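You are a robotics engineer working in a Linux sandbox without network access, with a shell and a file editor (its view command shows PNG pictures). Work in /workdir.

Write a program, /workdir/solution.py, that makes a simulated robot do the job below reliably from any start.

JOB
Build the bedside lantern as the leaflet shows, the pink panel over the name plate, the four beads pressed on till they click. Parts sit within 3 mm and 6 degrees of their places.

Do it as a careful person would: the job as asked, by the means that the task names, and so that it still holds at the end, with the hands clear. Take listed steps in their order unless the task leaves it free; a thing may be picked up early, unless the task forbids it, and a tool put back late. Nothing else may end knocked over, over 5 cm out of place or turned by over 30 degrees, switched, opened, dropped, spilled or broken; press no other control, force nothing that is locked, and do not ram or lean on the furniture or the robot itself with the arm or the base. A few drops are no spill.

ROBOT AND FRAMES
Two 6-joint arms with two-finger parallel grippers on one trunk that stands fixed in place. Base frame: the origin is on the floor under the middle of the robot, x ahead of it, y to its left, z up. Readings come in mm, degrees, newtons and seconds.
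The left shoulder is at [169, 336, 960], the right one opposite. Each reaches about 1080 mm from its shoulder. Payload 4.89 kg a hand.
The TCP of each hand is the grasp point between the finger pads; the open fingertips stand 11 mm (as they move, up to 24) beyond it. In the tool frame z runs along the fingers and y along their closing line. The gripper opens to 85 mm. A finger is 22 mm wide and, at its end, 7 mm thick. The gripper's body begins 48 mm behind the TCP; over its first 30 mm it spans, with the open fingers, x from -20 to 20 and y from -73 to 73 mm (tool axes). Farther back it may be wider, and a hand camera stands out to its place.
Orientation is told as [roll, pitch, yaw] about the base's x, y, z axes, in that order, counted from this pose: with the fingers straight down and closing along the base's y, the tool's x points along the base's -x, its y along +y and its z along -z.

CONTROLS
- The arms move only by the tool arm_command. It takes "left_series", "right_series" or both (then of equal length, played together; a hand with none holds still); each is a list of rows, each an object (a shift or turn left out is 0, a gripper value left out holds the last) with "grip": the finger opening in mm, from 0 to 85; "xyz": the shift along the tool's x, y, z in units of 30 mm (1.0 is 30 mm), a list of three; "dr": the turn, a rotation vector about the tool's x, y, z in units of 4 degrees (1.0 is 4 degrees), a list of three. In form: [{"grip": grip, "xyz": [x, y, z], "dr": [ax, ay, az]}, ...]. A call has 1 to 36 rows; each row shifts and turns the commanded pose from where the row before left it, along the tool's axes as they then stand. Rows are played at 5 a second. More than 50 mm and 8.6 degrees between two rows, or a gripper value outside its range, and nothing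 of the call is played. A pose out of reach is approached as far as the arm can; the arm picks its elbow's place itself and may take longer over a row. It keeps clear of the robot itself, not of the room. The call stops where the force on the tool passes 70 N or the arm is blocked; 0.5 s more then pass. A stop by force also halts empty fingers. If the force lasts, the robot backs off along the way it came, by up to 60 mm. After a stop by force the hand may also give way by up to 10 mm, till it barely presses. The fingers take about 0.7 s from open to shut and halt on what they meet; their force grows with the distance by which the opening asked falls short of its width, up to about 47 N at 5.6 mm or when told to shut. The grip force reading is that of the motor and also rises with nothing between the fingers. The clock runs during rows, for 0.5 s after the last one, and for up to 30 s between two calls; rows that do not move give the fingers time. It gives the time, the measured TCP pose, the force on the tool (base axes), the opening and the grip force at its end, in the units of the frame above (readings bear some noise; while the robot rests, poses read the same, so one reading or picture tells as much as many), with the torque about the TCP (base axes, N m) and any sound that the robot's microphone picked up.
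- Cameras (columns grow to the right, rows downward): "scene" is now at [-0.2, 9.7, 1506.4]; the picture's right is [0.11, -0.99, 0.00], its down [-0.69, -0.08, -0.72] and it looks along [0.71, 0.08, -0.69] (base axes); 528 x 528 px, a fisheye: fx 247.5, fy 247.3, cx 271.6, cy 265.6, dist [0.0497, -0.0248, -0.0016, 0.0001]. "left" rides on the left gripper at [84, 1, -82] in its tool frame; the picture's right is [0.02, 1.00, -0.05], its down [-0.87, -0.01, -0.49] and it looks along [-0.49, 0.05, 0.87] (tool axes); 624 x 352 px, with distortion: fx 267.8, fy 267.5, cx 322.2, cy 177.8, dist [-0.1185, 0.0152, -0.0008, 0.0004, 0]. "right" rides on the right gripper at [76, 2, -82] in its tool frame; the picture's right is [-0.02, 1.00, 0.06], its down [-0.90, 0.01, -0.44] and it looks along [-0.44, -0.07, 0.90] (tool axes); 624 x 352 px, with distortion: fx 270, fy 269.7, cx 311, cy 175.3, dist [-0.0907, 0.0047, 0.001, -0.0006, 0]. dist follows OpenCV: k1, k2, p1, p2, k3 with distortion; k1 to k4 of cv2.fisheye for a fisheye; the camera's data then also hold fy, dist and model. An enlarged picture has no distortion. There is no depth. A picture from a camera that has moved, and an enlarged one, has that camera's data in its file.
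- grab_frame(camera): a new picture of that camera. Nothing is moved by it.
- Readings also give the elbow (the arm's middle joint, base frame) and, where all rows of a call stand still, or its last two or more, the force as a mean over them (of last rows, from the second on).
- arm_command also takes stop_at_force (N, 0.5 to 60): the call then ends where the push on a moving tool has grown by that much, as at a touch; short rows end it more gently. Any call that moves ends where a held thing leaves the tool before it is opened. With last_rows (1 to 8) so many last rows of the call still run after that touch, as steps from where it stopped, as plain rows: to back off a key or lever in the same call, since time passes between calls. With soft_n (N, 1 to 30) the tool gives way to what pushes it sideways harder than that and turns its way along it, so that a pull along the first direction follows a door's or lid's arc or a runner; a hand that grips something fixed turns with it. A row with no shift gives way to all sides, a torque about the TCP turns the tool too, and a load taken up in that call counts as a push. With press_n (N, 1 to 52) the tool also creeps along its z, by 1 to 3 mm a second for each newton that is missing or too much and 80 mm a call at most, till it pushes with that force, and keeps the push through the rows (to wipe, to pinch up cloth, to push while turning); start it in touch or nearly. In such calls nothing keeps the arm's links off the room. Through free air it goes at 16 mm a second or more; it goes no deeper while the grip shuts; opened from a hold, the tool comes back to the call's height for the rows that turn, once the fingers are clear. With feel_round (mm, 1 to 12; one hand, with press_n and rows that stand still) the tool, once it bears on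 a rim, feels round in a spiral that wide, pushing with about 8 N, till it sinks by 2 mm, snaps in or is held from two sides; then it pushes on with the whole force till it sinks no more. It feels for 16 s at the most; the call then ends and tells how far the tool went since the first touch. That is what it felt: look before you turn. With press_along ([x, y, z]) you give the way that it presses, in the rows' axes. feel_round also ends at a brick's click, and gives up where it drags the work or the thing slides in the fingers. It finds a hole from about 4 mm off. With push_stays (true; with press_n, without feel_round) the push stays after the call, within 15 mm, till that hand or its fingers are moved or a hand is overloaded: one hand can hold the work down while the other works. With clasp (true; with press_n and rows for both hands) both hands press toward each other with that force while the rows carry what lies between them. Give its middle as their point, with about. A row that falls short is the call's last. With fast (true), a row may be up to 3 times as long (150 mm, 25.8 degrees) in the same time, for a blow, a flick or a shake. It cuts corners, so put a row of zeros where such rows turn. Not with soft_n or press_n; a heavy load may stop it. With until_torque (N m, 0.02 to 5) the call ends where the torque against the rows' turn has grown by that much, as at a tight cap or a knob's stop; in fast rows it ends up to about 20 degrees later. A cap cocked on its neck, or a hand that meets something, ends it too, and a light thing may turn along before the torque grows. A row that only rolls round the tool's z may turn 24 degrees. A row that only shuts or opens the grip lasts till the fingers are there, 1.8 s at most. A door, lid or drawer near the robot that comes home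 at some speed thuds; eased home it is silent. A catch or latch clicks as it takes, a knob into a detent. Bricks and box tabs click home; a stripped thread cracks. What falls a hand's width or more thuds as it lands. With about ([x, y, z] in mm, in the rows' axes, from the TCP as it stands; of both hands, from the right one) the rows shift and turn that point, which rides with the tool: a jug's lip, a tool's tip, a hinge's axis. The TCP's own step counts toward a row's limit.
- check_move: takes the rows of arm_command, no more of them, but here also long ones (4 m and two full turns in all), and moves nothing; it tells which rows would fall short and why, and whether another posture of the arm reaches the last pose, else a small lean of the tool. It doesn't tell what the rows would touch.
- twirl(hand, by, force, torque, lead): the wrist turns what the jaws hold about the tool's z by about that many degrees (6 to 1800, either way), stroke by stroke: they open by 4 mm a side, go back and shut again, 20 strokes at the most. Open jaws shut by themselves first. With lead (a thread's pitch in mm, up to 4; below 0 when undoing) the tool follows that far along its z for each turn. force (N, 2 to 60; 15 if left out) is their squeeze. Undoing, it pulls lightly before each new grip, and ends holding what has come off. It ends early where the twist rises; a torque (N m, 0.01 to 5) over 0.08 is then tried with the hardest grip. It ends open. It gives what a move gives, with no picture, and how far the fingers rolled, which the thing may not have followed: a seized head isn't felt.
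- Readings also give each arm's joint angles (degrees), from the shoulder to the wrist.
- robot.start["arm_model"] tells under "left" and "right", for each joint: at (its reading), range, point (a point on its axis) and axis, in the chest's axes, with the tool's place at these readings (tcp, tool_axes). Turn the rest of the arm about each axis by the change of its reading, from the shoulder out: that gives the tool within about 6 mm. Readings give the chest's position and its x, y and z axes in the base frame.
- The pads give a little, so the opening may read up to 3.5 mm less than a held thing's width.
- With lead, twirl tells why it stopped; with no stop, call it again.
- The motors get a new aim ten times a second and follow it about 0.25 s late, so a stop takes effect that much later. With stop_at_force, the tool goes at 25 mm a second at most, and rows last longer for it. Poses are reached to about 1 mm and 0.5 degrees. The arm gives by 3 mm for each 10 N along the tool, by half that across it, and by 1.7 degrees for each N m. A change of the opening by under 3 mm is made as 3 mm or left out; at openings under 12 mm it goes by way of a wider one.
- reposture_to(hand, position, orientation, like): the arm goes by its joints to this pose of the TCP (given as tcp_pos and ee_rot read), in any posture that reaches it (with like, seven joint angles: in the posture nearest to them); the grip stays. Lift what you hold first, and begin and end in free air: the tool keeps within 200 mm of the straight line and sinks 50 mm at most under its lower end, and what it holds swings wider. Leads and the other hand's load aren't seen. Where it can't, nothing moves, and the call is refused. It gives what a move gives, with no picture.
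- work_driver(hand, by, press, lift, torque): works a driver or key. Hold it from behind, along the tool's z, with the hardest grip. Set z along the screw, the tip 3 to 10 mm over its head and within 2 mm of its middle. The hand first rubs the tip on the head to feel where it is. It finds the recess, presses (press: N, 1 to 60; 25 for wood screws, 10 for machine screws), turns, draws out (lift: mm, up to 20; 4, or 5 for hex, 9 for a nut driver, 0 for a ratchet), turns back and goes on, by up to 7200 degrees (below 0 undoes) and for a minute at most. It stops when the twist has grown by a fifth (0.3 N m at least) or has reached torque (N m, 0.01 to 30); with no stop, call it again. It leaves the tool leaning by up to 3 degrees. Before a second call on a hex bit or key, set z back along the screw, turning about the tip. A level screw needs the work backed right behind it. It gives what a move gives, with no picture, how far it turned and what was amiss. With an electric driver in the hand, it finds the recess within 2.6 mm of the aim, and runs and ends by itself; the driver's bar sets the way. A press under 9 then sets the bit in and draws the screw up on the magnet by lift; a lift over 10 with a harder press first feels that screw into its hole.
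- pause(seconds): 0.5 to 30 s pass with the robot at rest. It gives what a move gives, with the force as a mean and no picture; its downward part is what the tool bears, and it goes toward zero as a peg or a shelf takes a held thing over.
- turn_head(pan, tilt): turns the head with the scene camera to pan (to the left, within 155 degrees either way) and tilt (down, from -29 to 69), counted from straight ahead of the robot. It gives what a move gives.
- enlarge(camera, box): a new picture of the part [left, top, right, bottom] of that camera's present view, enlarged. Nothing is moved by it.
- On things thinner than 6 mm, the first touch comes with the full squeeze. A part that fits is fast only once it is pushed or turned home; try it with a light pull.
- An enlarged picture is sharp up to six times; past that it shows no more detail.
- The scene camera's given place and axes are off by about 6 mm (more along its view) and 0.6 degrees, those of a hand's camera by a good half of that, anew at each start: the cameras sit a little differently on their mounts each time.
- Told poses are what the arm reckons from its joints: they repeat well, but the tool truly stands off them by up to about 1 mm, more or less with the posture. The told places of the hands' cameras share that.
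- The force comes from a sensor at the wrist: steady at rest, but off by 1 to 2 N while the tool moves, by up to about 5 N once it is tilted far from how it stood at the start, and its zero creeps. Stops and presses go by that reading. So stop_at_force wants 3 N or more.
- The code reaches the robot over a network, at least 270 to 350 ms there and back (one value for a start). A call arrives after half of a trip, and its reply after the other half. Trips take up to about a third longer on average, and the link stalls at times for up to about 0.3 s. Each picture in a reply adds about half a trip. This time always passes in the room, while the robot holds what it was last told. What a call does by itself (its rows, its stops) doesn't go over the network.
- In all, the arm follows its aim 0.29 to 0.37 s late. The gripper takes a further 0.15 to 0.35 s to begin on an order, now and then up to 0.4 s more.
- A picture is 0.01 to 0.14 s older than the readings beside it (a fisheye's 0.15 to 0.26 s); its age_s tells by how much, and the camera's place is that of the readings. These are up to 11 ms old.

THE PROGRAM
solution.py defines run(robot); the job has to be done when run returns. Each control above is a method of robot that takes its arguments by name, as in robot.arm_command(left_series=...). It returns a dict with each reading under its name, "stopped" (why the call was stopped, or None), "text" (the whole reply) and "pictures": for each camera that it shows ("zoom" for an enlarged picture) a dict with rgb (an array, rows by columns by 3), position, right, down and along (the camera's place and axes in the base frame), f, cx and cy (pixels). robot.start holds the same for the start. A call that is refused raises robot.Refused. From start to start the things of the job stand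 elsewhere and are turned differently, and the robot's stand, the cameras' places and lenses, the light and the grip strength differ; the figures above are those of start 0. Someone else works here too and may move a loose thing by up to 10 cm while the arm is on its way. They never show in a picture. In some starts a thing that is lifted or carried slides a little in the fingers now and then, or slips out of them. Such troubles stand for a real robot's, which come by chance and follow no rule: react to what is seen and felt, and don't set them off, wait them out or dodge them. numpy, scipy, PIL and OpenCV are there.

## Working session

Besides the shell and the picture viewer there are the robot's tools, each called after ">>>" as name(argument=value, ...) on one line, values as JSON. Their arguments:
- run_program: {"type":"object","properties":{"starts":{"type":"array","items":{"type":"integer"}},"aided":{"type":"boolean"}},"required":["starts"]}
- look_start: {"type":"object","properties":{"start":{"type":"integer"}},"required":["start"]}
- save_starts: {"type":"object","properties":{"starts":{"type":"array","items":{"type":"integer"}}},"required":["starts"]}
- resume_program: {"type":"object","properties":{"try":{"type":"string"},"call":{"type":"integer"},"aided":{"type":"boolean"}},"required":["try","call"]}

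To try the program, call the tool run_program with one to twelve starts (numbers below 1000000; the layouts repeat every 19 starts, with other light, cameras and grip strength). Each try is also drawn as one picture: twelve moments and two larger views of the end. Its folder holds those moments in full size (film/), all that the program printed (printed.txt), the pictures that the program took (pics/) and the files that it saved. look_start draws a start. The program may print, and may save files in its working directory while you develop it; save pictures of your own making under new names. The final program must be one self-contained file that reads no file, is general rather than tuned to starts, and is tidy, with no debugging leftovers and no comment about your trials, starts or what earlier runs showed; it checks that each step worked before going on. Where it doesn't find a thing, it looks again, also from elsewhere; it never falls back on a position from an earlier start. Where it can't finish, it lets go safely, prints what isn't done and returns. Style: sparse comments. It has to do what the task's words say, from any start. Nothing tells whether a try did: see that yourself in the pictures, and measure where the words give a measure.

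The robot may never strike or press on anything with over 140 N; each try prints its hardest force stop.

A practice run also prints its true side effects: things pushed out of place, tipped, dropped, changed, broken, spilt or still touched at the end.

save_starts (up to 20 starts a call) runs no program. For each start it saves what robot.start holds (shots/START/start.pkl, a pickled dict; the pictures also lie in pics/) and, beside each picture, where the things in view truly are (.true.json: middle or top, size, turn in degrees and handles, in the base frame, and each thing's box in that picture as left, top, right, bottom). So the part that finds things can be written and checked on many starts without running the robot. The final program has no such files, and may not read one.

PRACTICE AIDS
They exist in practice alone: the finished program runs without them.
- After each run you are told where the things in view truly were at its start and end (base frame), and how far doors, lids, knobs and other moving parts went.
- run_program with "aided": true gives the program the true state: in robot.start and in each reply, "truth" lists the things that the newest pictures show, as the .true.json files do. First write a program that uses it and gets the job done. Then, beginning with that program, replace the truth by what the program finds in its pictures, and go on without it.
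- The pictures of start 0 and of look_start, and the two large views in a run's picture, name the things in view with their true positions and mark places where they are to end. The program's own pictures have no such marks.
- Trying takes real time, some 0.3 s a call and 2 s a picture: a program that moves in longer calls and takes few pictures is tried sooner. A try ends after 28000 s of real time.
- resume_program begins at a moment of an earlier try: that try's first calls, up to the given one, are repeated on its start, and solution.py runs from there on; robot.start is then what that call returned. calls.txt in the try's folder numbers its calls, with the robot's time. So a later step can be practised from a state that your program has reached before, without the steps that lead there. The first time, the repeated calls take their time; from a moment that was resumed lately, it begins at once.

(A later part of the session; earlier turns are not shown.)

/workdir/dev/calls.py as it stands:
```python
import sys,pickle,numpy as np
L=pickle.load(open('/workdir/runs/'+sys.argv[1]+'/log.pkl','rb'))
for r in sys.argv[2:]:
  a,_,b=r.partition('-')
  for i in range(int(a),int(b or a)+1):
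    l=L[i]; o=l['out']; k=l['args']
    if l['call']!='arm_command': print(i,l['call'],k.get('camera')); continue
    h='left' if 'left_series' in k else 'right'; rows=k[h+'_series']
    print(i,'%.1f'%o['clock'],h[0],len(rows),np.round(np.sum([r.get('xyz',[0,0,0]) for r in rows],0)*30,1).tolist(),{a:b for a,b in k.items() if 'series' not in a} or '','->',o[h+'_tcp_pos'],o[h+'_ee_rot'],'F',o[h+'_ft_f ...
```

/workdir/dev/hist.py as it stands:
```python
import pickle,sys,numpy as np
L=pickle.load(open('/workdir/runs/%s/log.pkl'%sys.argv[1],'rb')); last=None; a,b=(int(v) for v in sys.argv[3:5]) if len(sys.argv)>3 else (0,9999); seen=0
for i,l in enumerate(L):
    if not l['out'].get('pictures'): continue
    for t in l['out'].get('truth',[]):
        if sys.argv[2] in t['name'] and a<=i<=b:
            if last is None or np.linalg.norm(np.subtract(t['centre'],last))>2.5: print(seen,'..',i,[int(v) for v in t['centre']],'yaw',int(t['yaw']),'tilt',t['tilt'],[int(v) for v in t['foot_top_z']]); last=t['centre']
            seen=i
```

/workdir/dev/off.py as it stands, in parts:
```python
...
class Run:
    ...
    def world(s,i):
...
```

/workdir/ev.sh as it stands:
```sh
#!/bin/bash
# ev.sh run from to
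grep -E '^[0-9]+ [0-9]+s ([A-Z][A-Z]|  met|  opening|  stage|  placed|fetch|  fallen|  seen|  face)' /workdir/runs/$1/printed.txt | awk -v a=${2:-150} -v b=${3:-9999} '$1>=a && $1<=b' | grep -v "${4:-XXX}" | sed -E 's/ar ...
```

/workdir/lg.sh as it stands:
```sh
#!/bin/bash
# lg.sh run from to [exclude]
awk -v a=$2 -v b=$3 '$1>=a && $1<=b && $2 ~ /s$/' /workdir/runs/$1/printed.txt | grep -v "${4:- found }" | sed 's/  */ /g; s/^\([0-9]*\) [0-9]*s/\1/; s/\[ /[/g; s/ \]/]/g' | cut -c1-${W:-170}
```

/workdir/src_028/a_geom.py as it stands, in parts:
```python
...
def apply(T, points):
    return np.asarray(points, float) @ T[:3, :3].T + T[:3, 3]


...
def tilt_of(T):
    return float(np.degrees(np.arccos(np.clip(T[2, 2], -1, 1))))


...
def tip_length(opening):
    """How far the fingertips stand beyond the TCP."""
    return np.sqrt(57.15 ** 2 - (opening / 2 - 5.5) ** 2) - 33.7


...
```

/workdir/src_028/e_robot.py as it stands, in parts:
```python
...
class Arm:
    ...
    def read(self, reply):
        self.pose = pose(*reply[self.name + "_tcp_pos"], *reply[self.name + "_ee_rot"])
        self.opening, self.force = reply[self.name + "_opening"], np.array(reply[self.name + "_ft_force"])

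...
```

```bash
cd /workdir && W=150 ./lg.sh 030_start135 183 197 'found\|lantern'; python3 - <<'E'
exec(open('/workdir/dev/off.py').read())
R=Run('030_start135'); W=R.world(max(j for j in R.files if j<=196)); g=inv(W.in_hand); print(apply(g,(0,0,-tip_length(3))),tilt_of(g),W.size, g[:3,2], g[:3,0])
E
python3 dev/calls.py 030_start137 68-73 | cut -c1-170; W=150 ./ev.sh 030_start141 240 262; python3 dev/hist.py 030_start141 base; python3 dev/hist.py 030_start132 'panel tray';  python3 dev/hist.py 030_start136 'roof'
```

```text
185 present left 0 to -90 0.5851823277089637 inf
188 face [-1.07 -0.23 -1.22] 0.93 | err [-0.32 -1. 1.54] tilt 44
191 held [2.01 -0.22 0.32] [-0.04 -0.26 0.13] 1.10/1.10 | err [-0.32 0.14 0.57] tilt 1
193 aimed [0.14 -0.16 118.09] | err [0.41 0.36 1.43] tilt 0
194 free blue 106.8
196 inserted short 18.5 [0.7 0.5 0.9]
196 RETRY blue 18.5
197 present left 0 to -90 0.5846378965339869 inf
[34.45  0.23 95.49] 0.16791552146437605 0.9901308630807136 [0. 0. 1.] [ 1. -0. -0.]
68 155.1 r 6 [-0.3, -0.0, 24.0] {'stop_at_force': 5} -> [728.1, -43.9, 804.7] [0.1, 0.8, 10.8] F [0.4, 0.0, 0.2] op 42.9 
69 157.1 r 7 [-0.2, -0.0, 11.0] {'stop_at_force': 5} -> [728.2, -43.9, 800.2] [0.1, 0.8, 10.8] F [0.4, 0.7, -0.1] op 42.9 stopped in row 5 (
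70 160.0 r 10 [-0.2, -0.0, 12.0] {'stop_at_force': 15} -> [728.5, -43.7, 796.6] [0.1, 0.5, 10.8] F [-1.9, -1.6, 13.5] op 42.9 
71 161.9 r 8 [-0.1, -0.0, 12.0] {'stop_at_force': 12} -> [728.3, -43.7, 795.6] [0.0, 0.7, 10.8] F [0.2, 0.4, 1.0] op 42.9 stopped in row 5 (
72 enlarge right
73 164.2 r 2 [0, 0, 0]  -> [728.3, -43.8, 795.7] [0.0, 0.7, 10.8] F [0.0, 0.4, 0.8] op 59.6 
245 fallen green [0.9] [720.0, -85.7, 771.0], [0.5, 0.4, 0.7] | err [-0.9 0.2 0.0] tilt 45
245 fetch green right cost 124 [692.0 -111.2 733.9] yaw 133 lean 2/0
249 seen [692.5 -111.3 733.8] [45.4 -0.4 0.] 0.9 | err [-0.5 0.0 -0.0] tilt 45
257 face [-0.0 -0.3 -5.5] 0.9 | err [-0.1 0.6 0.1] tilt 45
260 LANTERN LOST
0 .. 0 [744, -17, 749] yaw 72 tilt 0 [733, 765]
249 .. 257 [760, 11, 749] yaw 63 tilt 0 [733, 765]
0 .. 0 [537, 393, 760] yaw 106 tilt 0 [748, 773]
182 .. 252 [531, 417, 760] yaw 106 tilt 0 [748, 773]
0 .. 0 [571, -113, 761] yaw -92 tilt 0 [744, 778]
0 .. 0 [518, 447, 754] yaw 5 tilt 0 [744, 764]
0 .. 0 [467, 364, 754] yaw 2 tilt 0 [744, 764]
0 .. 0 [423, 328, 754] yaw 60 tilt 0 [744, 764]
0 .. 0 [567, 315, 754] yaw 150 tilt 0 [744, 764]
0 .. 4 [571, -113, 761] yaw -92 tilt 0 [744, 778]
4 .. 4 [518, 447, 754] yaw 5 tilt 0 [744, 764]
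4 .. 4 [467, 364, 754] yaw 2 tilt 0 [744, 764]
4 .. 4 [423, 328, 754] yaw 60 tilt 0 [744, 764]
4 .. 4 [567, 315, 754] yaw 150 tilt 0 [744, 764]
4 .. 5 [571, -113, 761] yaw -92 tilt 0 [744, 778]
5 .. 5 [518, 447, 754] yaw 5 tilt 0 [744, 764]
5 .. 5 [467, 364, 754] yaw 2 tilt 0 [744, 764]
5 .. 5 [423, 328, 754] yaw 60 tilt 0 [744, 764]
5 .. 5 [567, 315, 754] yaw 150 tilt 0 [744, 764]
5 .. 6 [571, -113, 761] yaw -92 tilt 0 [744, 778]
6 .. 6 [518, 447, 754] yaw 5 tilt 0 [744, 764]
6 .. 6 [467, 364, 754] yaw 2 tilt 0 [744, 764]
6 .. 6 [423, 328, 754] yaw 60 tilt 0 [744, 764]
6 .. 6 [567, 315, 754] yaw 150 tilt 0 [744, 764]
6 .. 7 [571, -113, 761] yaw -92 tilt 0 [744, 778]
7 .. 7 [518, 447, 754] yaw 5 tilt 0 [744, 764]
7 .. 7 [467, 364, 754] yaw 2 tilt 0 [744, 764]
7 .. 7 [423, 328, 754] yaw 60 tilt 0 [744, 764]
7 .. 7 [567, 315, 754] yaw 150 tilt 0 [744, 764]
7 .. 8 [571, -113, 761] yaw -92 tilt 0 [744, 778]
8 .. 8 [518, 447, 754] yaw 5 tilt 0 [744, 764]
8 .. 8 [467, 364, 754] yaw 2 tilt 0 [744, 764]
8 .. 8 [423, 328, 754] yaw 60 tilt 0 [744, 764]
8 .. 8 [567, 315, 754] yaw 150 tilt 0 [744, 764]
8 .. 9 [571, -113, 761] yaw -92 tilt 0 [744, 778]
9 .. 9 [518, 447, 754] yaw 5 tilt 0 [744, 764]
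9 .. 9 [467, 364, 754] yaw 2 tilt 0 [744, 764]
9 .. 9 [423, 328, 754] yaw 60 tilt 0 [744, 764]
9 .. 9 [567, 315, 754] yaw 150 tilt 0 [744, 764]
9 .. 10 [571, -113, 761] yaw -92 tilt 0 [744, 778]
10 .. 10 [518, 447, 754] yaw 5 tilt 0 [744, 764]
10 .. 10 [467, 364, 754] yaw 2 tilt 0 [744, 764]
10 .. 10 [423, 328, 754] yaw 60 tilt 0 [744, 764]
10 .. 10 [567, 315, 754] yaw 150 tilt 0 [744, 764]
10 .. 12 [571, -113, 761] yaw -92 tilt 0 [744, 778]
12 .. 12 [518, 447, 754] yaw 5 tilt 0 [744, 764]
12 .. 12 [467, 364, 754] yaw 2 tilt 0 [744, 764]
12 .. 12 [423, 328, 754] yaw 60 tilt 0 [744, 764]
12 .. 12 [567, 315, 754] yaw 150 tilt 0 [744, 764]
12 .. 14 [571, -113, 761] yaw -92 tilt 0 [744, 778]
14 .. 14 [518, 447, 754] yaw 5 tilt 0 [744, 764]
14 .. 14 [467, 364, 754] yaw 2 tilt 0 [744, 764]
14 .. 14 [423, 328, 754] yaw 60 tilt 0 [744, 764]
14 .. 14 [567, 315, 754] yaw 150 tilt 0 [744, 764]
14 .. 16 [571, -113, 761] yaw -92 tilt 0 [744, 778]
16 .. 16 [518, 447, 754] yaw 5 tilt 0 [744, 764]
16 .. 16 [467, 364, 754] yaw 2 tilt 0 [744, 764]
16 .. 16 [423, 328, 754] yaw 60 tilt 0 [744, 764]
16 .. 16 [567, 315, 754] yaw 150 tilt 0 [744, 764]
16 .. 18 [571, -113, 761] yaw -92 tilt 0 [744, 778]
18 .. 18 [518, 447, 754] yaw 5 tilt 0 [744, 764]
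18 .. 18 [467, 364, 754] yaw 2 tilt 0 [744, 764]
18 .. 18 [423, 328, 754] yaw 60 tilt 0 [744, 764]
18 .. 18 [567, 315, 754] yaw 150 tilt 0 [744, 764]
18 .. 23 [571, -113, 761] yaw -92 tilt 0 [744, 778]
23 .. 23 [518, 447, 754] yaw 5 tilt 0 [744, 764]
23 .. 23 [467, 364, 754] yaw 2 tilt 0 [744, 764]
23 .. 23 [423, 328, 754] yaw 60 tilt 0 [744, 764]
23 .. 23 [567, 315, 754] yaw 150 tilt 0 [744, 764]
23 .. 25 [571, -113, 761] yaw -92 tilt 0 [744, 778]
25 .. 25 [518, 447, 754] yaw 5 tilt 0 [744, 764]
25 .. 25 [467, 364, 754] yaw 2 tilt 0 [744, 764]
25 .. 25 [423, 328, 754] yaw 60 tilt 0 [744, 764]
25 .. 25 [567, 315, 754] yaw 150 tilt 0 [744, 764]
25 .. 27 [571, -113, 761] yaw -92 tilt 0 [744, 778]
27 .. 27 [518, 447, 754] yaw 5 tilt 0 [744, 764]
27 .. 27 [467, 364, 754] yaw 2 tilt 0 [744, 764]
27 .. 27 [423, 328, 754] yaw 60 tilt 0 [744, 764]
27 .. 27 [567, 315, 754] yaw 150 tilt 0 [744, 764]
27 .. 29 [571, -113, 761] yaw -92 tilt 0 [744, 778]
29 .. 29 [518, 447, 754] yaw 5 tilt 0 [744, 764]
29 .. 29 [467, 364, 754] yaw 2 tilt 0 [744, 764]
29 .. 29 [423, 328, 754] yaw 60 tilt 0 [744, 764]
29 .. 29 [567, 315, 754] yaw 150 tilt 0 [744, 764]
29 .. 31 [571, -113, 761] yaw -92 tilt 0 [744, 778]
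31 .. 31 [518, 447, 754] yaw 5 tilt 0 [744, 764]
31 .. 31 [467, 364, 754] yaw 2 tilt 0 [744, 764]
31 .. 31 [423, 328, 754] yaw 60 tilt 0 [744, 764]
31 .. 31 [567, 315, 754] yaw 150 tilt 0 [744, 764]
31 .. 32 [571, -113, 761] yaw -92 tilt 0 [744, 778]
32 .. 32 [518, 447, 754] yaw 5 tilt 0 [744, 764]
32 .. 32 [467, 364, 754] yaw 2 tilt 0 [744, 764]
32 .. 32 [423, 328, 754] yaw 60 tilt 0 [744, 764]
32 .. 32 [567, 315, 754] yaw 150 tilt 0 [744, 764]
32 .. 33 [571, -113, 761] yaw -92 tilt 0 [744, 778]
33 .. 33 [518, 447, 754] yaw 5 tilt 0 [744, 764]
33 .. 33 [467, 364, 754] yaw 2 tilt 0 [744, 764]
33 .. 33 [423, 328, 754] yaw 60 tilt 0 [744, 764]
33 .. 33 [567, 315, 754] yaw 150 tilt 0 [744, 764]
33 .. 34 [571, -113, 761] yaw -92 tilt 0 [744, 778]
34 .. 34 [518, 447, 754] yaw 5 tilt 0 [744, 764]
34 .. 34 [467, 364, 754] yaw 2 tilt 0 [744, 764]
34 .. 34 [423, 328, 754] yaw 60 tilt 0 [744, 764]
34 .. 34 [567, 315, 754] yaw 150 tilt 0 [744, 764]
34 .. 36 [571, -113, 761] yaw -92 tilt 0 [744, 778]
36 .. 36 [518, 447, 754] yaw 5 tilt 0 [744, 764]
36 .. 36 [467, 364, 754] yaw 2 tilt 0 [744, 764]
36 .. 36 [423, 328, 754] yaw 60 tilt 0 [744, 764]
36 .. 36 [567, 315, 754] yaw 150 tilt 0 [744, 764]
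36 .. 38 [571, -113, 761] yaw -92 tilt 0 [744, 778]
38 .. 38 [518, 447, 754] yaw 5 tilt 0 [744, 764]
38 .. 38 [467, 364, 754] yaw 2 tilt 0 [744, 764]
38 .. 38 [423, 328, 754] yaw 60 tilt 0 [744, 764]
38 .. 38 [567, 315, 754] yaw 150 tilt 0 [744, 764]
38 .. 40 [571, -113, 761] yaw -92 tilt 0 [744, 778]
40 .. 40 [518, 447, 754] yaw 5 tilt 0 [744, 764]
40 .. 40 [467, 364, 754] yaw 2 tilt 0 [744, 764]
40 .. 40 [423, 328, 754] yaw 60 tilt 0 [744, 764]
40 .. 40 [567, 315, 754] yaw 150 tilt 0 [744, 764]
40 .. 42 [571, -113, 761] yaw -92 tilt 0 [744, 778]
42 .. 42 [518, 447, 754] yaw 5 tilt 0 [744, 764]
42 .. 42 [467, 364, 754] yaw 2 tilt 0 [744, 764]
42 .. 42 [423, 328, 754] yaw 60 tilt 0 [744, 764]
42 .. 42 [567, 315, 754] yaw 150 tilt 0 [744, 764]
42 .. 47 [571, -113, 761] yaw -92 tilt 0 [744, 778]
47 .. 47 [518, 447, 754] yaw 5 tilt 0 [744, 764]
47 .. 47 [467, 364, 754] yaw 2 tilt 0 [744, 764]
47 .. 47 [423, 328, 754] yaw 60 tilt 0 [744, 764]
47 .. 47 [567, 315, 754] yaw 150 tilt 0 [744, 764]
47 .. 49 [571, -113, 761] yaw -92 tilt 0 [744, 778]
49 .. 49 [518, 447, 754] yaw 5 tilt 0 [744, 764]
49 .. 49 [467, 364, 754] yaw 2 tilt 0 [744, 764]
49 .. 49 [423, 328, 754] yaw 60 tilt 0 [744, 764]
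49 .. 49 [567, 315, 754] yaw 150 tilt 0 [744, 764]
49 .. 51 [571, -113, 761] yaw -92 tilt 0 [744, 778]
51 .. 51 [518, 447, 754] yaw 5 tilt 0 [744, 764]
51 .. 51 [467, 364, 754] yaw 2 tilt 0 [744, 764]
51 .. 51 [423, 328, 754] yaw 60 tilt 0 [744, 764]
51 .. 51 [567, 315, 754] yaw 150 tilt 0 [744, 764]
51 .. 53 [571, -113, 761] yaw -92 tilt 0 [744, 778]
53 .. 53 [518, 447, 754] yaw 5 tilt 0 [744, 764]
53 .. 53 [467, 364, 754] yaw 2 tilt 0 [744, 764]
53 .. 53 [423, 328, 754] yaw 60 tilt 0 [744, 764]
53 .. 53 [567, 315, 754] yaw 150 tilt 0 [744, 764]
53 .. 56 [571, -113, 761] yaw -92 tilt 0 [744, 778]
56 .. 56 [518, 447, 754] yaw 5 tilt 0 [744, 764]
56 .. 56 [467, 364, 754] yaw 2 tilt 0 [744, 764]
56 .. 56 [423, 328, 754] yaw 60 tilt 0 [744, 764]
56 .. 56 [567, 315, 754] yaw 150 tilt 0 [744, 764]
56 .. 58 [571, -113, 761] yaw -92 tilt 0 [744, 778]
58 .. 58 [518, 447, 754] yaw 5 tilt 0 [744, 764]
58 .. 58 [467, 364, 754] yaw 2 tilt 0 [744, 764]
58 .. 58 [423, 328, 754] yaw 60 tilt 0 [744, 764]
58 .. 58 [567, 315, 754] yaw 150 tilt 0 [744, 764]
58 .. 60 [571, -113, 761] yaw -92 tilt 0 [744, 778]
60 .. 60 [518, 447, 754] yaw 5 tilt 0 [744, 764]
60 .. 60 [467, 364, 754] yaw 2 tilt 0 [744, 764]
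60 .. 60 [423, 328, 754] yaw 60 tilt 0 [744, 764]
60 .. 60 [567, 315, 754] yaw 150 tilt 0 [744, 764]
60 .. 66 [571, -113, 761] yaw -92 tilt 0 [744, 778]
66 .. 66 [518, 447, 754] yaw 5 tilt 0 [744, 764]
66 .. 66 [467, 364, 754] yaw 2 tilt 0 [744, 764]
66 .. 66 [423, 328, 754] yaw 60 tilt 0 [744, 764]
66 .. 66 [567, 315, 754] yaw 150 tilt 0 [744, 764]
66 .. 72 [571, -113, 761] yaw -92 tilt 0 [744, 778]
72 .. 72 [518, 447, 754] yaw 5 tilt 0 [744, 764]
72 .. 72 [467, 364, 754] yaw 2 tilt 0 [744, 764]
72 .. 72 [423, 328, 754] yaw 60 tilt 0 [744, 764]
72 .. 72 [567, 315, 754] yaw 150 tilt 0 [744, 764]
72 .. 75 [571, -113, 761] yaw -92 tilt 0 [744, 778]
75 .. 75 [518, 447, 754] yaw 5 tilt 0 [744, 764]
75 .. 75 [467, 364, 754] yaw 2 tilt 0 [744, 764]
75 .. 75 [423, 328, 754] yaw 60 tilt 0 [744, 764]
75 .. 75 [567, 315, 754] yaw 150 tilt 0 [744, 764]
75 .. 77 [571, -113, 761] yaw -92 tilt 0 [744, 778]
77 .. 77 [518, 447, 754] yaw 5 tilt 0 [744, 764]
77 .. 77 [467, 364, 754] yaw 2 tilt 0 [744, 764]
77 .. 77 [423, 328, 754] yaw 60 tilt 0 [744, 764]
77 .. 77 [567, 315, 754] yaw 150 tilt 0 [744, 764]
77 .. 79 [571, -113, 761] yaw -92 tilt 0 [744, 778]
79 .. 79 [518, 447, 754] yaw 5 tilt 0 [744, 764]
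79 .. 79 [467, 364, 754] yaw 2 tilt 0 [744, 764]
79 .. 79 [423, 328, 754] yaw 60 tilt 0 [744, 764]
79 .. 79 [567, 315, 754] yaw 150 tilt 0 [744, 764]
79 .. 86 [571, -113, 761] yaw -92 tilt 0 [744, 778]
86 .. 86 [518, 447, 754] yaw 5 tilt 0 [744, 764]
86 .. 86 [467, 364, 754] yaw 2 tilt 0 [744, 764]
86 .. 86 [423, 328, 754] yaw 60 tilt 0 [744, 764]
86 .. 86 [567, 315, 754] yaw 150 tilt 0 [744, 764]
86 .. 87 [571, -113, 761] yaw -92 tilt 0 [744, 778]
87 .. 87 [518, 447, 754] yaw 5 tilt 0 [744, 764]
87 .. 87 [467, 364, 754] yaw 2 tilt 0 [744, 764]
87 .. 87 [423, 328, 754] yaw 60 tilt 0 [744, 764]
87 .. 87 [567, 315, 754] yaw 150 tilt 0 [744, 764]
87 .. 94 [571, -113, 761] yaw -92 tilt 0 [744, 778]
94 .. 94 [518, 447, 754] yaw 5 tilt 0 [744, 764]
94 .. 94 [467, 364, 754] yaw 2 tilt 0 [744, 764]
94 .. 94 [423, 328, 754] yaw 60 tilt 0 [744, 764]
94 .. 94 [567, 315, 754] yaw 150 tilt 0 [744, 764]
94 .. 96 [571, -113, 761] yaw -92 tilt 0 [744, 778]
96 .. 96 [518, 447, 754] yaw 5 tilt 0 [744, 764]
96 .. 96 [467, 364, 754] yaw 2 tilt 0 [744, 764]
96 .. 96 [423, 328, 754] yaw 60 tilt 0 [744, 764]
96 .. 96 [567, 315, 754] yaw 150 tilt 0 [744, 764]
96 .. 98 [571, -113, 761] yaw -92 tilt 0 [744, 778]
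98 .. 98 [518, 447, 754] yaw 5 tilt 0 [744, 764]
98 .. 98 [467, 364, 754] yaw 2 tilt 0 [744, 764]
98 .. 98 [423, 328, 754] yaw 60 tilt 0 [744, 764]
98 .. 98 [567, 315, 754] yaw 150 tilt 0 [744, 764]
98 .. 104 [571, -113, 761] yaw -92 tilt 0 [744, 778]
104 .. 104 [518, 447, 754] yaw 5 tilt 0 [744, 764]
104 .. 104 [467, 364, 754] yaw 2 tilt 0 [744, 764]
104 .. 104 [423, 328, 754] yaw 60 tilt 0 [744, 764]
104 .. 104 [567, 315, 754] yaw 150 tilt 0 [744, 764]
104 .. 105 [571, -113, 761] yaw -92 tilt 0 [744, 778]
105 .. 105 [518, 447, 754] yaw 5 tilt 0 [744, 764]
105 .. 105 [467, 364, 754] yaw 2 tilt 0 [744, 764]
105 .. 105 [423, 328, 754] yaw 60 tilt 0 [744, 764]
105 .. 105 [567, 315, 754] yaw 150 tilt 0 [744, 764]
105 .. 112 [571, -113, 761] yaw -92 tilt 0 [744, 778]
112 .. 112 [518, 447, 754] yaw 5 tilt 0 [744, 764]
112 .. 112 [467, 364, 754] yaw 2 tilt 0 [744, 764]
112 .. 112 [423, 328, 754] yaw 60 tilt 0 [744, 764]
112 .. 112 [567, 315, 754] yaw 150 tilt 0 [744, 764]
112 .. 114 [571, -113, 761] yaw -92 tilt 0 [744, 778]
114 .. 114 [518, 447, 754] yaw 5 tilt 0 [744, 764]
114 .. 114 [467, 364, 754] yaw 2 tilt 0 [744, 764]
114 .. 114 [423, 328, 754] yaw 60 tilt 0 [744, 764]
114 .. 114 [567, 315, 754] yaw 150 tilt 0 [744, 764]
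114 .. 116 [571, -113, 761] yaw -92 tilt 0 [744, 778]
116 .. 116 [518, 447, 754] yaw 5 tilt 0 [744, 764]
116 .. 116 [467, 364, 754] yaw 2 tilt 0 [744, 764]
116 .. 116 [423, 328, 754] yaw 60 tilt 0 [744, 764]
116 .. 116 [567, 315, 754] yaw 150 tilt 0 [744, 764]
116 .. 123 [571, -113, 761] yaw -92 tilt 0 [744, 778]
123 .. 123 [518, 447, 754] yaw 5 tilt 0 [744, 764]
123 .. 123 [467, 364, 754] yaw 2 tilt 0 [744, 764]
123 .. 123 [423, 328, 754] yaw 60 tilt 0 [744, 764]
123 .. 123 [567, 315, 754] yaw 150 tilt 0 [744, 764]
123 .. 124 [571, -113, 761] yaw -92 tilt 0 [744, 778]
124 .. 124 [518, 447, 754] yaw 5 tilt 0 [744, 764]
124 .. 124 [467, 364, 754] yaw 2 tilt 0 [744, 764]
124 .. 124 [423, 328, 754] yaw 60 tilt 0 [744, 764]
124 .. 124 [567, 315, 754] yaw 150 tilt 0 [744, 764]
124 .. 132 [571, -113, 761] yaw -92 tilt 0 [744, 778]
132 .. 132 [518, 447, 754] yaw 5 tilt 0 [744, 764]
132 .. 132 [467, 364, 754] yaw 2 tilt 0 [744, 764]
132 .. 132 [423, 328, 754] yaw 60 tilt 0 [744, 764]
132 .. 132 [567, 315, 754] yaw 150 tilt 0 [744, 764]
132 .. 134 [571, -113, 761] yaw -92 tilt 0 [744, 778]
134 .. 134 [518, 447, 754] yaw 5 tilt 0 [744, 764]
134 .. 134 [467, 364, 754] yaw 2 tilt 0 [744, 764]
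134 .. 134 [423, 328, 754] yaw 60 tilt 0 [744, 764]
134 .. 134 [567, 315, 754] yaw 150 tilt 0 [744, 764]
134 .. 136 [571, -113, 761] yaw -92 tilt 0 [744, 778]
136 .. 136 [518, 447, 754] yaw 5 tilt 0 [744, 764]
136 .. 136 [467, 364, 754] yaw 2 tilt 0 [744, 764]
136 .. 136 [423, 328, 754] yaw 60 tilt 0 [744, 764]
136 .. 136 [567, 315, 754] yaw 150 tilt 0 [744, 764]
136 .. 142 [571, -113, 761] yaw -92 tilt 0 [744, 778]
142 .. 142 [518, 447, 754] yaw 5 tilt 0 [744, 764]
142 .. 142 [467, 364, 754] yaw 2 tilt 0 [744, 764]
142 .. 142 [423, 328, 754] yaw 60 tilt 0 [744, 764]
142 .. 142 [567, 315, 754] yaw 150 tilt 0 [744, 764]
142 .. 143 [571, -113, 761] yaw -92 tilt 0 [744, 778]
143 .. 143 [518, 447, 754] yaw 5 tilt 0 [744, 764]
143 .. 143 [467, 364, 754] yaw 2 tilt 0 [744, 764]
143 .. 143 [423, 328, 754] yaw 60 tilt 0 [744, 764]
143 .. 143 [567, 315, 754] yaw 150 tilt 0 [744, 764]
143 .. 151 [571, -113, 761] yaw -92 tilt 0 [744, 778]
< truncated lines 291-388 >
... 328, 754] yaw 60 tilt 0 [744, 764]
219 .. 219 [567, 315, 754] yaw 150 tilt 0 [744, 764]
219 .. 221 [572, -116, 761] yaw -90 tilt 0 [744, 778]
221 .. 221 [518, 447, 754] yaw 5 tilt 0 [744, 764]
221 .. 221 [467, 364, 754] yaw 2 tilt 0 [744, 764]
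221 .. 221 [423, 328, 754] yaw 60 tilt 0 [744, 764]
221 .. 221 [567, 315, 754] yaw 150 tilt 0 [744, 764]
221 .. 223 [572, -116, 761] yaw -90 tilt 0 [744, 778]
223 .. 223 [518, 447, 754] yaw 5 tilt 0 [744, 764]
223 .. 223 [467, 364, 754] yaw 2 tilt 0 [744, 764]
223 .. 223 [423, 328, 754] yaw 60 tilt 0 [744, 764]
223 .. 223 [567, 315, 754] yaw 150 tilt 0 [744, 764]
223 .. 225 [572, -116, 761] yaw -90 tilt 0 [744, 778]
225 .. 225 [518, 447, 754] yaw 5 tilt 0 [744, 764]
225 .. 225 [467, 364, 754] yaw 2 tilt 0 [744, 764]
225 .. 225 [423, 328, 754] yaw 60 tilt 0 [744, 764]
225 .. 225 [567, 315, 754] yaw 150 tilt 0 [744, 764]
225 .. 227 [572, -116, 761] yaw -90 tilt 0 [744, 778]
227 .. 227 [518, 447, 754] yaw 5 tilt 0 [744, 764]
227 .. 227 [467, 364, 754] yaw 2 tilt 0 [744, 764]
227 .. 227 [423, 328, 754] yaw 60 tilt 0 [744, 764]
227 .. 227 [567, 315, 754] yaw 150 tilt 0 [744, 764]
227 .. 230 [572, -116, 761] yaw -90 tilt 0 [744, 778]
230 .. 230 [518, 447, 754] yaw 5 tilt 0 [744, 764]
230 .. 230 [467, 364, 754] yaw 2 tilt 0 [744, 764]
230 .. 230 [423, 328, 754] yaw 60 tilt 0 [744, 764]
230 .. 230 [567, 315, 754] yaw 150 tilt 0 [744, 764]
230 .. 232 [572, -116, 761] yaw -90 tilt 0 [744, 778]
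232 .. 232 [518, 447, 754] yaw 5 tilt 0 [744, 764]
232 .. 232 [467, 364, 754] yaw 2 tilt 0 [744, 764]
232 .. 232 [423, 328, 754] yaw 60 tilt 0 [744, 764]
232 .. 232 [567, 315, 754] yaw 150 tilt 0 [744, 764]
232 .. 239 [572, -116, 761] yaw -90 tilt 0 [744, 778]
239 .. 239 [518, 447, 754] yaw 5 tilt 0 [744, 764]
239 .. 239 [467, 364, 754] yaw 2 tilt 0 [744, 764]
239 .. 239 [423, 328, 754] yaw 60 tilt 0 [744, 764]
239 .. 239 [567, 315, 754] yaw 150 tilt 0 [744, 764]
239 .. 241 [572, -116, 761] yaw -90 tilt 0 [744, 778]
241 .. 241 [518, 447, 754] yaw 5 tilt 0 [744, 764]
241 .. 241 [467, 364, 754] yaw 2 tilt 0 [744, 764]
241 .. 241 [423, 328, 754] yaw 60 tilt 0 [744, 764]
241 .. 241 [567, 315, 754] yaw 150 tilt 0 [744, 764]
241 .. 243 [572, -116, 761] yaw -90 tilt 0 [744, 778]
243 .. 243 [518, 447, 754] yaw 5 tilt 0 [744, 764]
243 .. 243 [467, 364, 754] yaw 2 tilt 0 [744, 764]
243 .. 243 [423, 328, 754] yaw 60 tilt 0 [744, 764]
243 .. 243 [567, 315, 754] yaw 150 tilt 0 [744, 764]
243 .. 252 [572, -116, 761] yaw -90 tilt 0 [744, 778]
252 .. 252 [518, 447, 754] yaw 5 tilt 0 [744, 764]
252 .. 252 [467, 364, 754] yaw 2 tilt 0 [744, 764]
252 .. 252 [423, 328, 754] yaw 60 tilt 0 [744, 764]
252 .. 252 [567, 315, 754] yaw 150 tilt 0 [744, 764]
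252 .. 254 [572, -116, 761] yaw -90 tilt 0 [744, 778]
254 .. 254 [518, 447, 754] yaw 5 tilt 0 [744, 764]
254 .. 254 [467, 364, 754] yaw 2 tilt 0 [744, 764]
254 .. 254 [423, 328, 754] yaw 60 tilt 0 [744, 764]
254 .. 254 [567, 315, 754] yaw 150 tilt 0 [744, 764]
254 .. 256 [572, -116, 761] yaw -90 tilt 0 [744, 778]
256 .. 256 [518, 447, 754] yaw 5 tilt 0 [744, 764]
256 .. 256 [467, 364, 754] yaw 2 tilt 0 [744, 764]
256 .. 256 [423, 328, 754] yaw 60 tilt 0 [744, 764]
256 .. 256 [567, 315, 754] yaw 150 tilt 0 [744, 764]
256 .. 266 [572, -116, 761] yaw -90 tilt 0 [744, 778]
266 .. 266 [518, 447, 754] yaw 5 tilt 0 [744, 764]
266 .. 266 [467, 364, 754] yaw 2 tilt 0 [744, 764]
266 .. 266 [423, 328, 754] yaw 60 tilt 0 [744, 764]
266 .. 266 [567, 315, 754] yaw 150 tilt 0 [744, 764]
266 .. 269 [572, -116, 761] yaw -90 tilt 0 [744, 778]
269 .. 269 [518, 447, 754] yaw 5 tilt 0 [744, 764]
269 .. 269 [467, 364, 754] yaw 2 tilt 0 [744, 764]
269 .. 269 [423, 328, 754] yaw 60 tilt 0 [744, 764]
269 .. 269 [567, 315, 754] yaw 150 tilt 0 [744, 764]
269 .. 279 [572, -116, 761] yaw -90 tilt 0 [744, 778]
279 .. 279 [518, 447, 754] yaw 5 tilt 0 [744, 764]
279 .. 279 [467, 364, 754] yaw 2 tilt 0 [744, 764]
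279 .. 279 [423, 328, 754] yaw 60 tilt 0 [744, 764]
279 .. 279 [567, 315, 754] yaw 150 tilt 0 [744, 764]
279 .. 282 [572, -116, 761] yaw -90 tilt 0 [744, 778]
282 .. 282 [518, 447, 754] yaw 5 tilt 0 [744, 764]
282 .. 282 [467, 364, 754] yaw 2 tilt 0 [744, 764]
282 .. 282 [423, 328, 754] yaw 60 tilt 0 [744, 764]
282 .. 282 [567, 315, 754] yaw 150 tilt 0 [744, 764]
282 .. 284 [572, -116, 761] yaw -90 tilt 0 [744, 778]
284 .. 284 [518, 447, 754] yaw 5 tilt 0 [744, 764]
284 .. 284 [467, 364, 754] yaw 2 tilt 0 [744, 764]
284 .. 284 [423, 328, 754] yaw 60 tilt 0 [744, 764]
284 .. 284 [567, 315, 754] yaw 150 tilt 0 [744, 764]
284 .. 295 [572, -116, 761] yaw -90 tilt 0 [744, 778]
295 .. 295 [518, 447, 754] yaw 5 tilt 0 [744, 764]
295 .. 295 [467, 364, 754] yaw 2 tilt 0 [744, 764]
295 .. 295 [423, 328, 754] yaw 60 tilt 0 [744, 764]
295 .. 295 [567, 315, 754] yaw 150 tilt 0 [744, 764]
295 .. 297 [572, -116, 761] yaw -90 tilt 0 [744, 778]
297 .. 297 [518, 447, 754] yaw 5 tilt 0 [744, 764]
297 .. 297 [467, 364, 754] yaw 2 tilt 0 [744, 764]
297 .. 297 [423, 328, 754] yaw 60 tilt 0 [744, 764]
297 .. 297 [567, 315, 754] yaw 150 tilt 0 [744, 764]
297 .. 299 [572, -116, 761] yaw -90 tilt 0 [744, 778]
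299 .. 299 [518, 447, 754] yaw 5 tilt 0 [744, 764]
299 .. 299 [467, 364, 754] yaw 2 tilt 0 [744, 764]
299 .. 299 [423, 328, 754] yaw 60 tilt 0 [744, 764]
299 .. 299 [567, 315, 754] yaw 150 tilt 0 [744, 764]
299 .. 302 [572, -116, 761] yaw -90 tilt 0 [744, 778]
302 .. 302 [518, 447, 754] yaw 5 tilt 0 [744, 764]
302 .. 302 [467, 364, 754] yaw 2 tilt 0 [744, 764]
302 .. 302 [423, 328, 754] yaw 60 tilt 0 [744, 764]
302 .. 302 [567, 315, 754] yaw 150 tilt 0 [744, 764]
302 .. 304 [572, -116, 761] yaw -90 tilt 0 [744, 778]
304 .. 304 [518, 447, 754] yaw 5 tilt 0 [744, 764]
304 .. 304 [467, 364, 754] yaw 2 tilt 0 [744, 764]
304 .. 304 [423, 328, 754] yaw 60 tilt 0 [744, 764]
304 .. 304 [567, 315, 754] yaw 150 tilt 0 [744, 764]
304 .. 306 [572, -116, 761] yaw -90 tilt 0 [744, 778]
306 .. 306 [518, 447, 754] yaw 5 tilt 0 [744, 764]
306 .. 306 [467, 364, 754] yaw 2 tilt 0 [744, 764]
306 .. 306 [423, 328, 754] yaw 60 tilt 0 [744, 764]
306 .. 306 [567, 315, 754] yaw 150 tilt 0 [744, 764]
306 .. 308 [572, -116, 761] yaw -90 tilt 0 [744, 778]
308 .. 308 [518, 447, 754] yaw 5 tilt 0 [744, 764]
308 .. 308 [467, 364, 754] yaw 2 tilt 0 [744, 764]
308 .. 308 [423, 328, 754] yaw 60 tilt 0 [744, 764]
308 .. 308 [567, 315, 754] yaw 150 tilt 0 [744, 764]
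308 .. 310 [572, -116, 761] yaw -90 tilt 0 [744, 778]
310 .. 310 [518, 447, 754] yaw 5 tilt 0 [744, 764]
310 .. 310 [467, 364, 754] yaw 2 tilt 0 [744, 764]
310 .. 310 [423, 328, 754] yaw 60 tilt 0 [744, 764]
310 .. 310 [567, 315, 754] yaw 150 tilt 0 [744, 764]
310 .. 316 [572, -116, 761] yaw -90 tilt 0 [744, 778]
316 .. 316 [518, 447, 754] yaw 5 tilt 0 [744, 764]
316 .. 316 [467, 364, 754] yaw 2 tilt 0 [744, 764]
316 .. 316 [423, 328, 754] yaw 60 tilt 0 [744, 764]
316 .. 316 [567, 315, 754] yaw 150 tilt 0 [744, 764]
316 .. 318 [572, -116, 761] yaw -90 tilt 0 [744, 778]
318 .. 318 [518, 447, 754] yaw 5 tilt 0 [744, 764]
318 .. 318 [467, 364, 754] yaw 2 tilt 0 [744, 764]
318 .. 318 [423, 328, 754] yaw 60 tilt 0 [744, 764]
318 .. 318 [567, 315, 754] yaw 150 tilt 0 [744, 764]
318 .. 320 [572, -116, 761] yaw -90 tilt 0 [744, 778]
320 .. 320 [518, 447, 754] yaw 5 tilt 0 [744, 764]
320 .. 320 [467, 364, 754] yaw 2 tilt 0 [744, 764]
320 .. 320 [423, 328, 754] yaw 60 tilt 0 [744, 764]
320 .. 320 [567, 315, 754] yaw 150 tilt 0 [744, 764]
320 .. 329 [572, -116, 761] yaw -90 tilt 0 [744, 778]
329 .. 329 [518, 447, 754] yaw 5 tilt 0 [744, 764]
329 .. 329 [467, 364, 754] yaw 2 tilt 0 [744, 764]
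329 .. 329 [423, 328, 754] yaw 60 tilt 0 [744, 764]
329 .. 329 [567, 315, 754] yaw 150 tilt 0 [744, 764]
329 .. 331 [572, -116, 761] yaw -90 tilt 0 [744, 778]
331 .. 331 [518, 447, 754] yaw 5 tilt 0 [744, 764]
331 .. 331 [467, 364, 754] yaw 2 tilt 0 [744, 764]
331 .. 331 [423, 328, 754] yaw 60 tilt 0 [744, 764]
331 .. 331 [567, 315, 754] yaw 150 tilt 0 [744, 764]
331 .. 333 [572, -116, 761] yaw -90 tilt 0 [744, 778]
333 .. 333 [518, 447, 754] yaw 5 tilt 0 [744, 764]
333 .. 333 [467, 364, 754] yaw 2 tilt 0 [744, 764]
333 .. 333 [423, 328, 754] yaw 60 tilt 0 [744, 764]
333 .. 333 [567, 315, 754] yaw 150 tilt 0 [744, 764]
333 .. 342 [572, -116, 761] yaw -90 tilt 0 [744, 778]
342 .. 342 [518, 447, 754] yaw 5 tilt 0 [744, 764]
342 .. 342 [467, 364, 754] yaw 2 tilt 0 [744, 764]
342 .. 342 [423, 328, 754] yaw 60 tilt 0 [744, 764]
342 .. 342 [567, 315, 754] yaw 150 tilt 0 [744, 764]
342 .. 345 [572, -116, 761] yaw -90 tilt 0 [744, 778]
345 .. 345 [518, 447, 754] yaw 5 tilt 0 [744, 764]
345 .. 345 [467, 364, 754] yaw 2 tilt 0 [744, 764]
345 .. 345 [423, 328, 754] yaw 60 tilt 0 [744, 764]
345 .. 345 [567, 315, 754] yaw 150 tilt 0 [744, 764]
345 .. 354 [572, -116, 761] yaw -90 tilt 0 [744, 778]
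354 .. 354 [518, 447, 754] yaw 5 tilt 0 [744, 764]
354 .. 354 [467, 364, 754] yaw 2 tilt 0 [744, 764]
354 .. 354 [423, 328, 754] yaw 60 tilt 0 [744, 764]
354 .. 354 [567, 315, 754] yaw 150 tilt 0 [744, 764]
354 .. 356 [572, -116, 761] yaw -90 tilt 0 [744, 778]
356 .. 356 [518, 447, 754] yaw 5 tilt 0 [744, 764]
356 .. 356 [467, 364, 754] yaw 2 tilt 0 [744, 764]
356 .. 356 [423, 328, 754] yaw 60 tilt 0 [744, 764]
356 .. 356 [567, 315, 754] yaw 150 tilt 0 [744, 764]
356 .. 358 [572, -116, 761] yaw -90 tilt 0 [744, 778]
358 .. 358 [518, 447, 754] yaw 5 tilt 0 [744, 764]
358 .. 358 [467, 364, 754] yaw 2 tilt 0 [744, 764]
358 .. 358 [423, 328, 754] yaw 60 tilt 0 [744, 764]
358 .. 358 [567, 315, 754] yaw 150 tilt 0 [744, 764]
358 .. 366 [572, -116, 761] yaw -90 tilt 0 [744, 778]
366 .. 366 [518, 447, 754] yaw 5 tilt 0 [744, 764]
366 .. 366 [467, 364, 754] yaw 2 tilt 0 [744, 764]
366 .. 366 [423, 328, 754] yaw 60 tilt 0 [744, 764]
366 .. 366 [567, 315, 754] yaw 150 tilt 0 [744, 764]
366 .. 368 [572, -116, 761] yaw -90 tilt 0 [744, 778]
368 .. 368 [518, 447, 754] yaw 5 tilt 0 [744, 764]
368 .. 368 [467, 364, 754] yaw 2 tilt 0 [744, 764]
368 .. 368 [423, 328, 754] yaw 60 tilt 0 [744, 764]
368 .. 368 [567, 315, 754] yaw 150 tilt 0 [744, 764]
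368 .. 370 [572, -116, 761] yaw -90 tilt 0 [744, 778]
370 .. 370 [518, 447, 754] yaw 5 tilt 0 [744, 764]
370 .. 370 [467, 364, 754] yaw 2 tilt 0 [744, 764]
370 .. 370 [423, 328, 754] yaw 60 tilt 0 [744, 764]
370 .. 370 [567, 315, 754] yaw 150 tilt 0 [744, 764]
370 .. 372 [572, -116, 761] yaw -90 tilt 0 [744, 778]
372 .. 372 [518, 447, 754] yaw 5 tilt 0 [744, 764]
372 .. 372 [467, 364, 754] yaw 2 tilt 0 [744, 764]
372 .. 372 [423, 328, 754] yaw 60 tilt 0 [744, 764]
372 .. 372 [567, 315, 754] yaw 150 tilt 0 [744, 764]
372 .. 374 [572, -116, 761] yaw -90 tilt 0 [744, 778]
374 .. 374 [518, 447, 754] yaw 5 tilt 0 [744, 764]
374 .. 374 [467, 364, 754] yaw 2 tilt 0 [744, 764]
374 .. 374 [423, 328, 754] yaw 60 tilt 0 [744, 764]
374 .. 374 [567, 315, 754] yaw 150 tilt 0 [744, 764]
374 .. 376 [572, -116, 761] yaw -90 tilt 0 [744, 778]
376 .. 376 [518, 447, 754] yaw 5 tilt 0 [744, 764]
376 .. 376 [467, 364, 754] yaw 2 tilt 0 [744, 764]
376 .. 376 [423, 328, 754] yaw 60 tilt 0 [744, 764]
376 .. 376 [567, 315, 754] yaw 150 tilt 0 [744, 764]
376 .. 409 [543, -124, 761] yaw -75 tilt 0 [744, 778]
409 .. 409 [518, 447, 754] yaw 5 tilt 0 [744, 764]
409 .. 409 [467, 364, 754] yaw 2 tilt 0 [744, 764]
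409 .. 409 [423, 328, 754] yaw 60 tilt 0 [744, 764]
409 .. 409 [567, 315, 754] yaw 150 tilt 0 [744, 764]
409 .. 411 [543, -124, 761] yaw -75 tilt 0 [744, 778]
411 .. 411 [518, 447, 754] yaw 5 tilt 0 [744, 764]
411 .. 411 [467, 364, 754] yaw 2 tilt 0 [744, 764]
411 .. 411 [423, 328, 754] yaw 60 tilt 0 [744, 764]
411 .. 411 [567, 315, 754] yaw 150 tilt 0 [744, 764]
411 .. 413 [543, -124, 761] yaw -75 tilt 0 [744, 778]
413 .. 413 [518, 447, 754] yaw 5 tilt 0 [744, 764]
413 .. 413 [467, 364, 754] yaw 2 tilt 0 [744, 764]
413 .. 413 [423, 328, 754] yaw 60 tilt 0 [744, 764]
413 .. 413 [567, 315, 754] yaw 150 tilt 0 [744, 764]
413 .. 415 [543, -124, 761] yaw -75 tilt 0 [744, 778]
415 .. 415 [518, 447, 754] yaw 5 tilt 0 [744, 764]
415 .. 415 [467, 364, 754] yaw 2 tilt 0 [744, 764]
415 .. 415 [423, 328, 754] yaw 60 tilt 0 [744, 764]
415 .. 415 [567, 315, 754] yaw 150 tilt 0 [744, 764]
415 .. 417 [543, -124, 761] yaw -75 tilt 0 [744, 778]
417 .. 417 [518, 447, 754] yaw 5 tilt 0 [744, 764]
417 .. 417 [467, 364, 754] yaw 2 tilt 0 [744, 764]
417 .. 417 [423, 328, 754] yaw 60 tilt 0 [744, 764]
417 .. 417 [567, 315, 754] yaw 150 tilt 0 [744, 764]
417 .. 419 [543, -124, 761] yaw -75 tilt 0 [744, 778]
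419 .. 419 [518, 447, 754] yaw 5 tilt 0 [744, 764]
419 .. 419 [467, 364, 754] yaw 2 tilt 0 [744, 764]
419 .. 419 [423, 328, 754] yaw 60 tilt 0 [744, 764]
419 .. 419 [567, 315, 754] yaw 150 tilt 0 [744, 764]
419 .. 427 [543, -125, 761] yaw -75 tilt 0 [744, 778]
427 .. 427 [518, 447, 754] yaw 5 tilt 0 [744, 764]
427 .. 427 [467, 364, 754] yaw 2 tilt 0 [744, 764]
427 .. 427 [423, 328, 754] yaw 60 tilt 0 [744, 764]
427 .. 427 [567, 315, 754] yaw 150 tilt 0 [744, 764]
427 .. 429 [543, -125, 761] yaw -75 tilt 0 [744, 778]
429 .. 429 [518, 447, 754] yaw 5 tilt 0 [744, 764]
429 .. 429 [467, 364, 754] yaw 2 tilt 0 [744, 764]
429 .. 429 [423, 328, 754] yaw 60 tilt 0 [744, 764]
429 .. 429 [567, 315, 754] yaw 150 tilt 0 [744, 764]
429 .. 431 [543, -125, 761] yaw -75 tilt 0 [744, 778]
431 .. 431 [518, 447, 754] yaw 5 tilt 0 [744, 764]
431 .. 431 [467, 364, 754] yaw 2 tilt 0 [744, 764]
431 .. 431 [423, 328, 754] yaw 60 tilt 0 [744, 764]
431 .. 431 [567, 315, 754] yaw 150 tilt 0 [744, 764]
431 .. 438 [543, -125, 761] yaw -75 tilt 0 [744, 778]
438 .. 438 [518, 447, 754] yaw 5 tilt 0 [744, 764]
438 .. 438 [467, 364, 754] yaw 2 tilt 0 [744, 764]
438 .. 438 [423, 328, 754] yaw 60 tilt 0 [744, 764]
438 .. 438 [567, 315, 754] yaw 150 tilt 0 [744, 764]
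438 .. 440 [543, -125, 761] yaw -75 tilt 0 [744, 778]
440 .. 440 [518, 447, 754] yaw 5 tilt 0 [744, 764]
440 .. 440 [467, 364, 754] yaw 2 tilt 0 [744, 764]
440 .. 440 [423, 328, 754] yaw 60 tilt 0 [744, 764]
440 .. 440 [567, 315, 754] yaw 150 tilt 0 [744, 764]
440 .. 442 [543, -125, 761] yaw -75 tilt 0 [744, 778]
442 .. 442 [518, 447, 754] yaw 5 tilt 0 [744, 764]
442 .. 442 [467, 364, 754] yaw 2 tilt 0 [744, 764]
442 .. 442 [423, 328, 754] yaw 60 tilt 0 [744, 764]
442 .. 442 [567, 315, 754] yaw 150 tilt 0 [744, 764]
442 .. 452 [543, -125, 761] yaw -75 tilt 0 [744, 778]
452 .. 452 [518, 447, 754] yaw 5 tilt 0 [744, 764]
452 .. 452 [467, 364, 754] yaw 2 tilt 0 [744, 764]
452 .. 452 [423, 328, 754] yaw 60 tilt 0 [744, 764]
452 .. 452 [567, 315, 754] yaw 150 tilt 0 [744, 764]
452 .. 455 [543, -125, 761] yaw -75 tilt 0 [744, 778]
455 .. 455 [518, 447, 754] yaw 5 tilt 0 [744, 764]
455 .. 455 [467, 364, 754] yaw 2 tilt 0 [744, 764]
455 .. 455 [423, 328, 754] yaw 60 tilt 0 [744, 764]
455 .. 455 [567, 315, 754] yaw 150 tilt 0 [744, 764]
455 .. 465 [543, -125, 761] yaw -75 tilt 0 [744, 778]
465 .. 465 [518, 447, 754] yaw 5 tilt 0 [744, 764]
465 .. 465 [467, 364, 754] yaw 2 tilt 0 [744, 764]
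465 .. 465 [423, 328, 754] yaw 60 tilt 0 [744, 764]
465 .. 465 [567, 315, 754] yaw 150 tilt 0 [744, 764]
```

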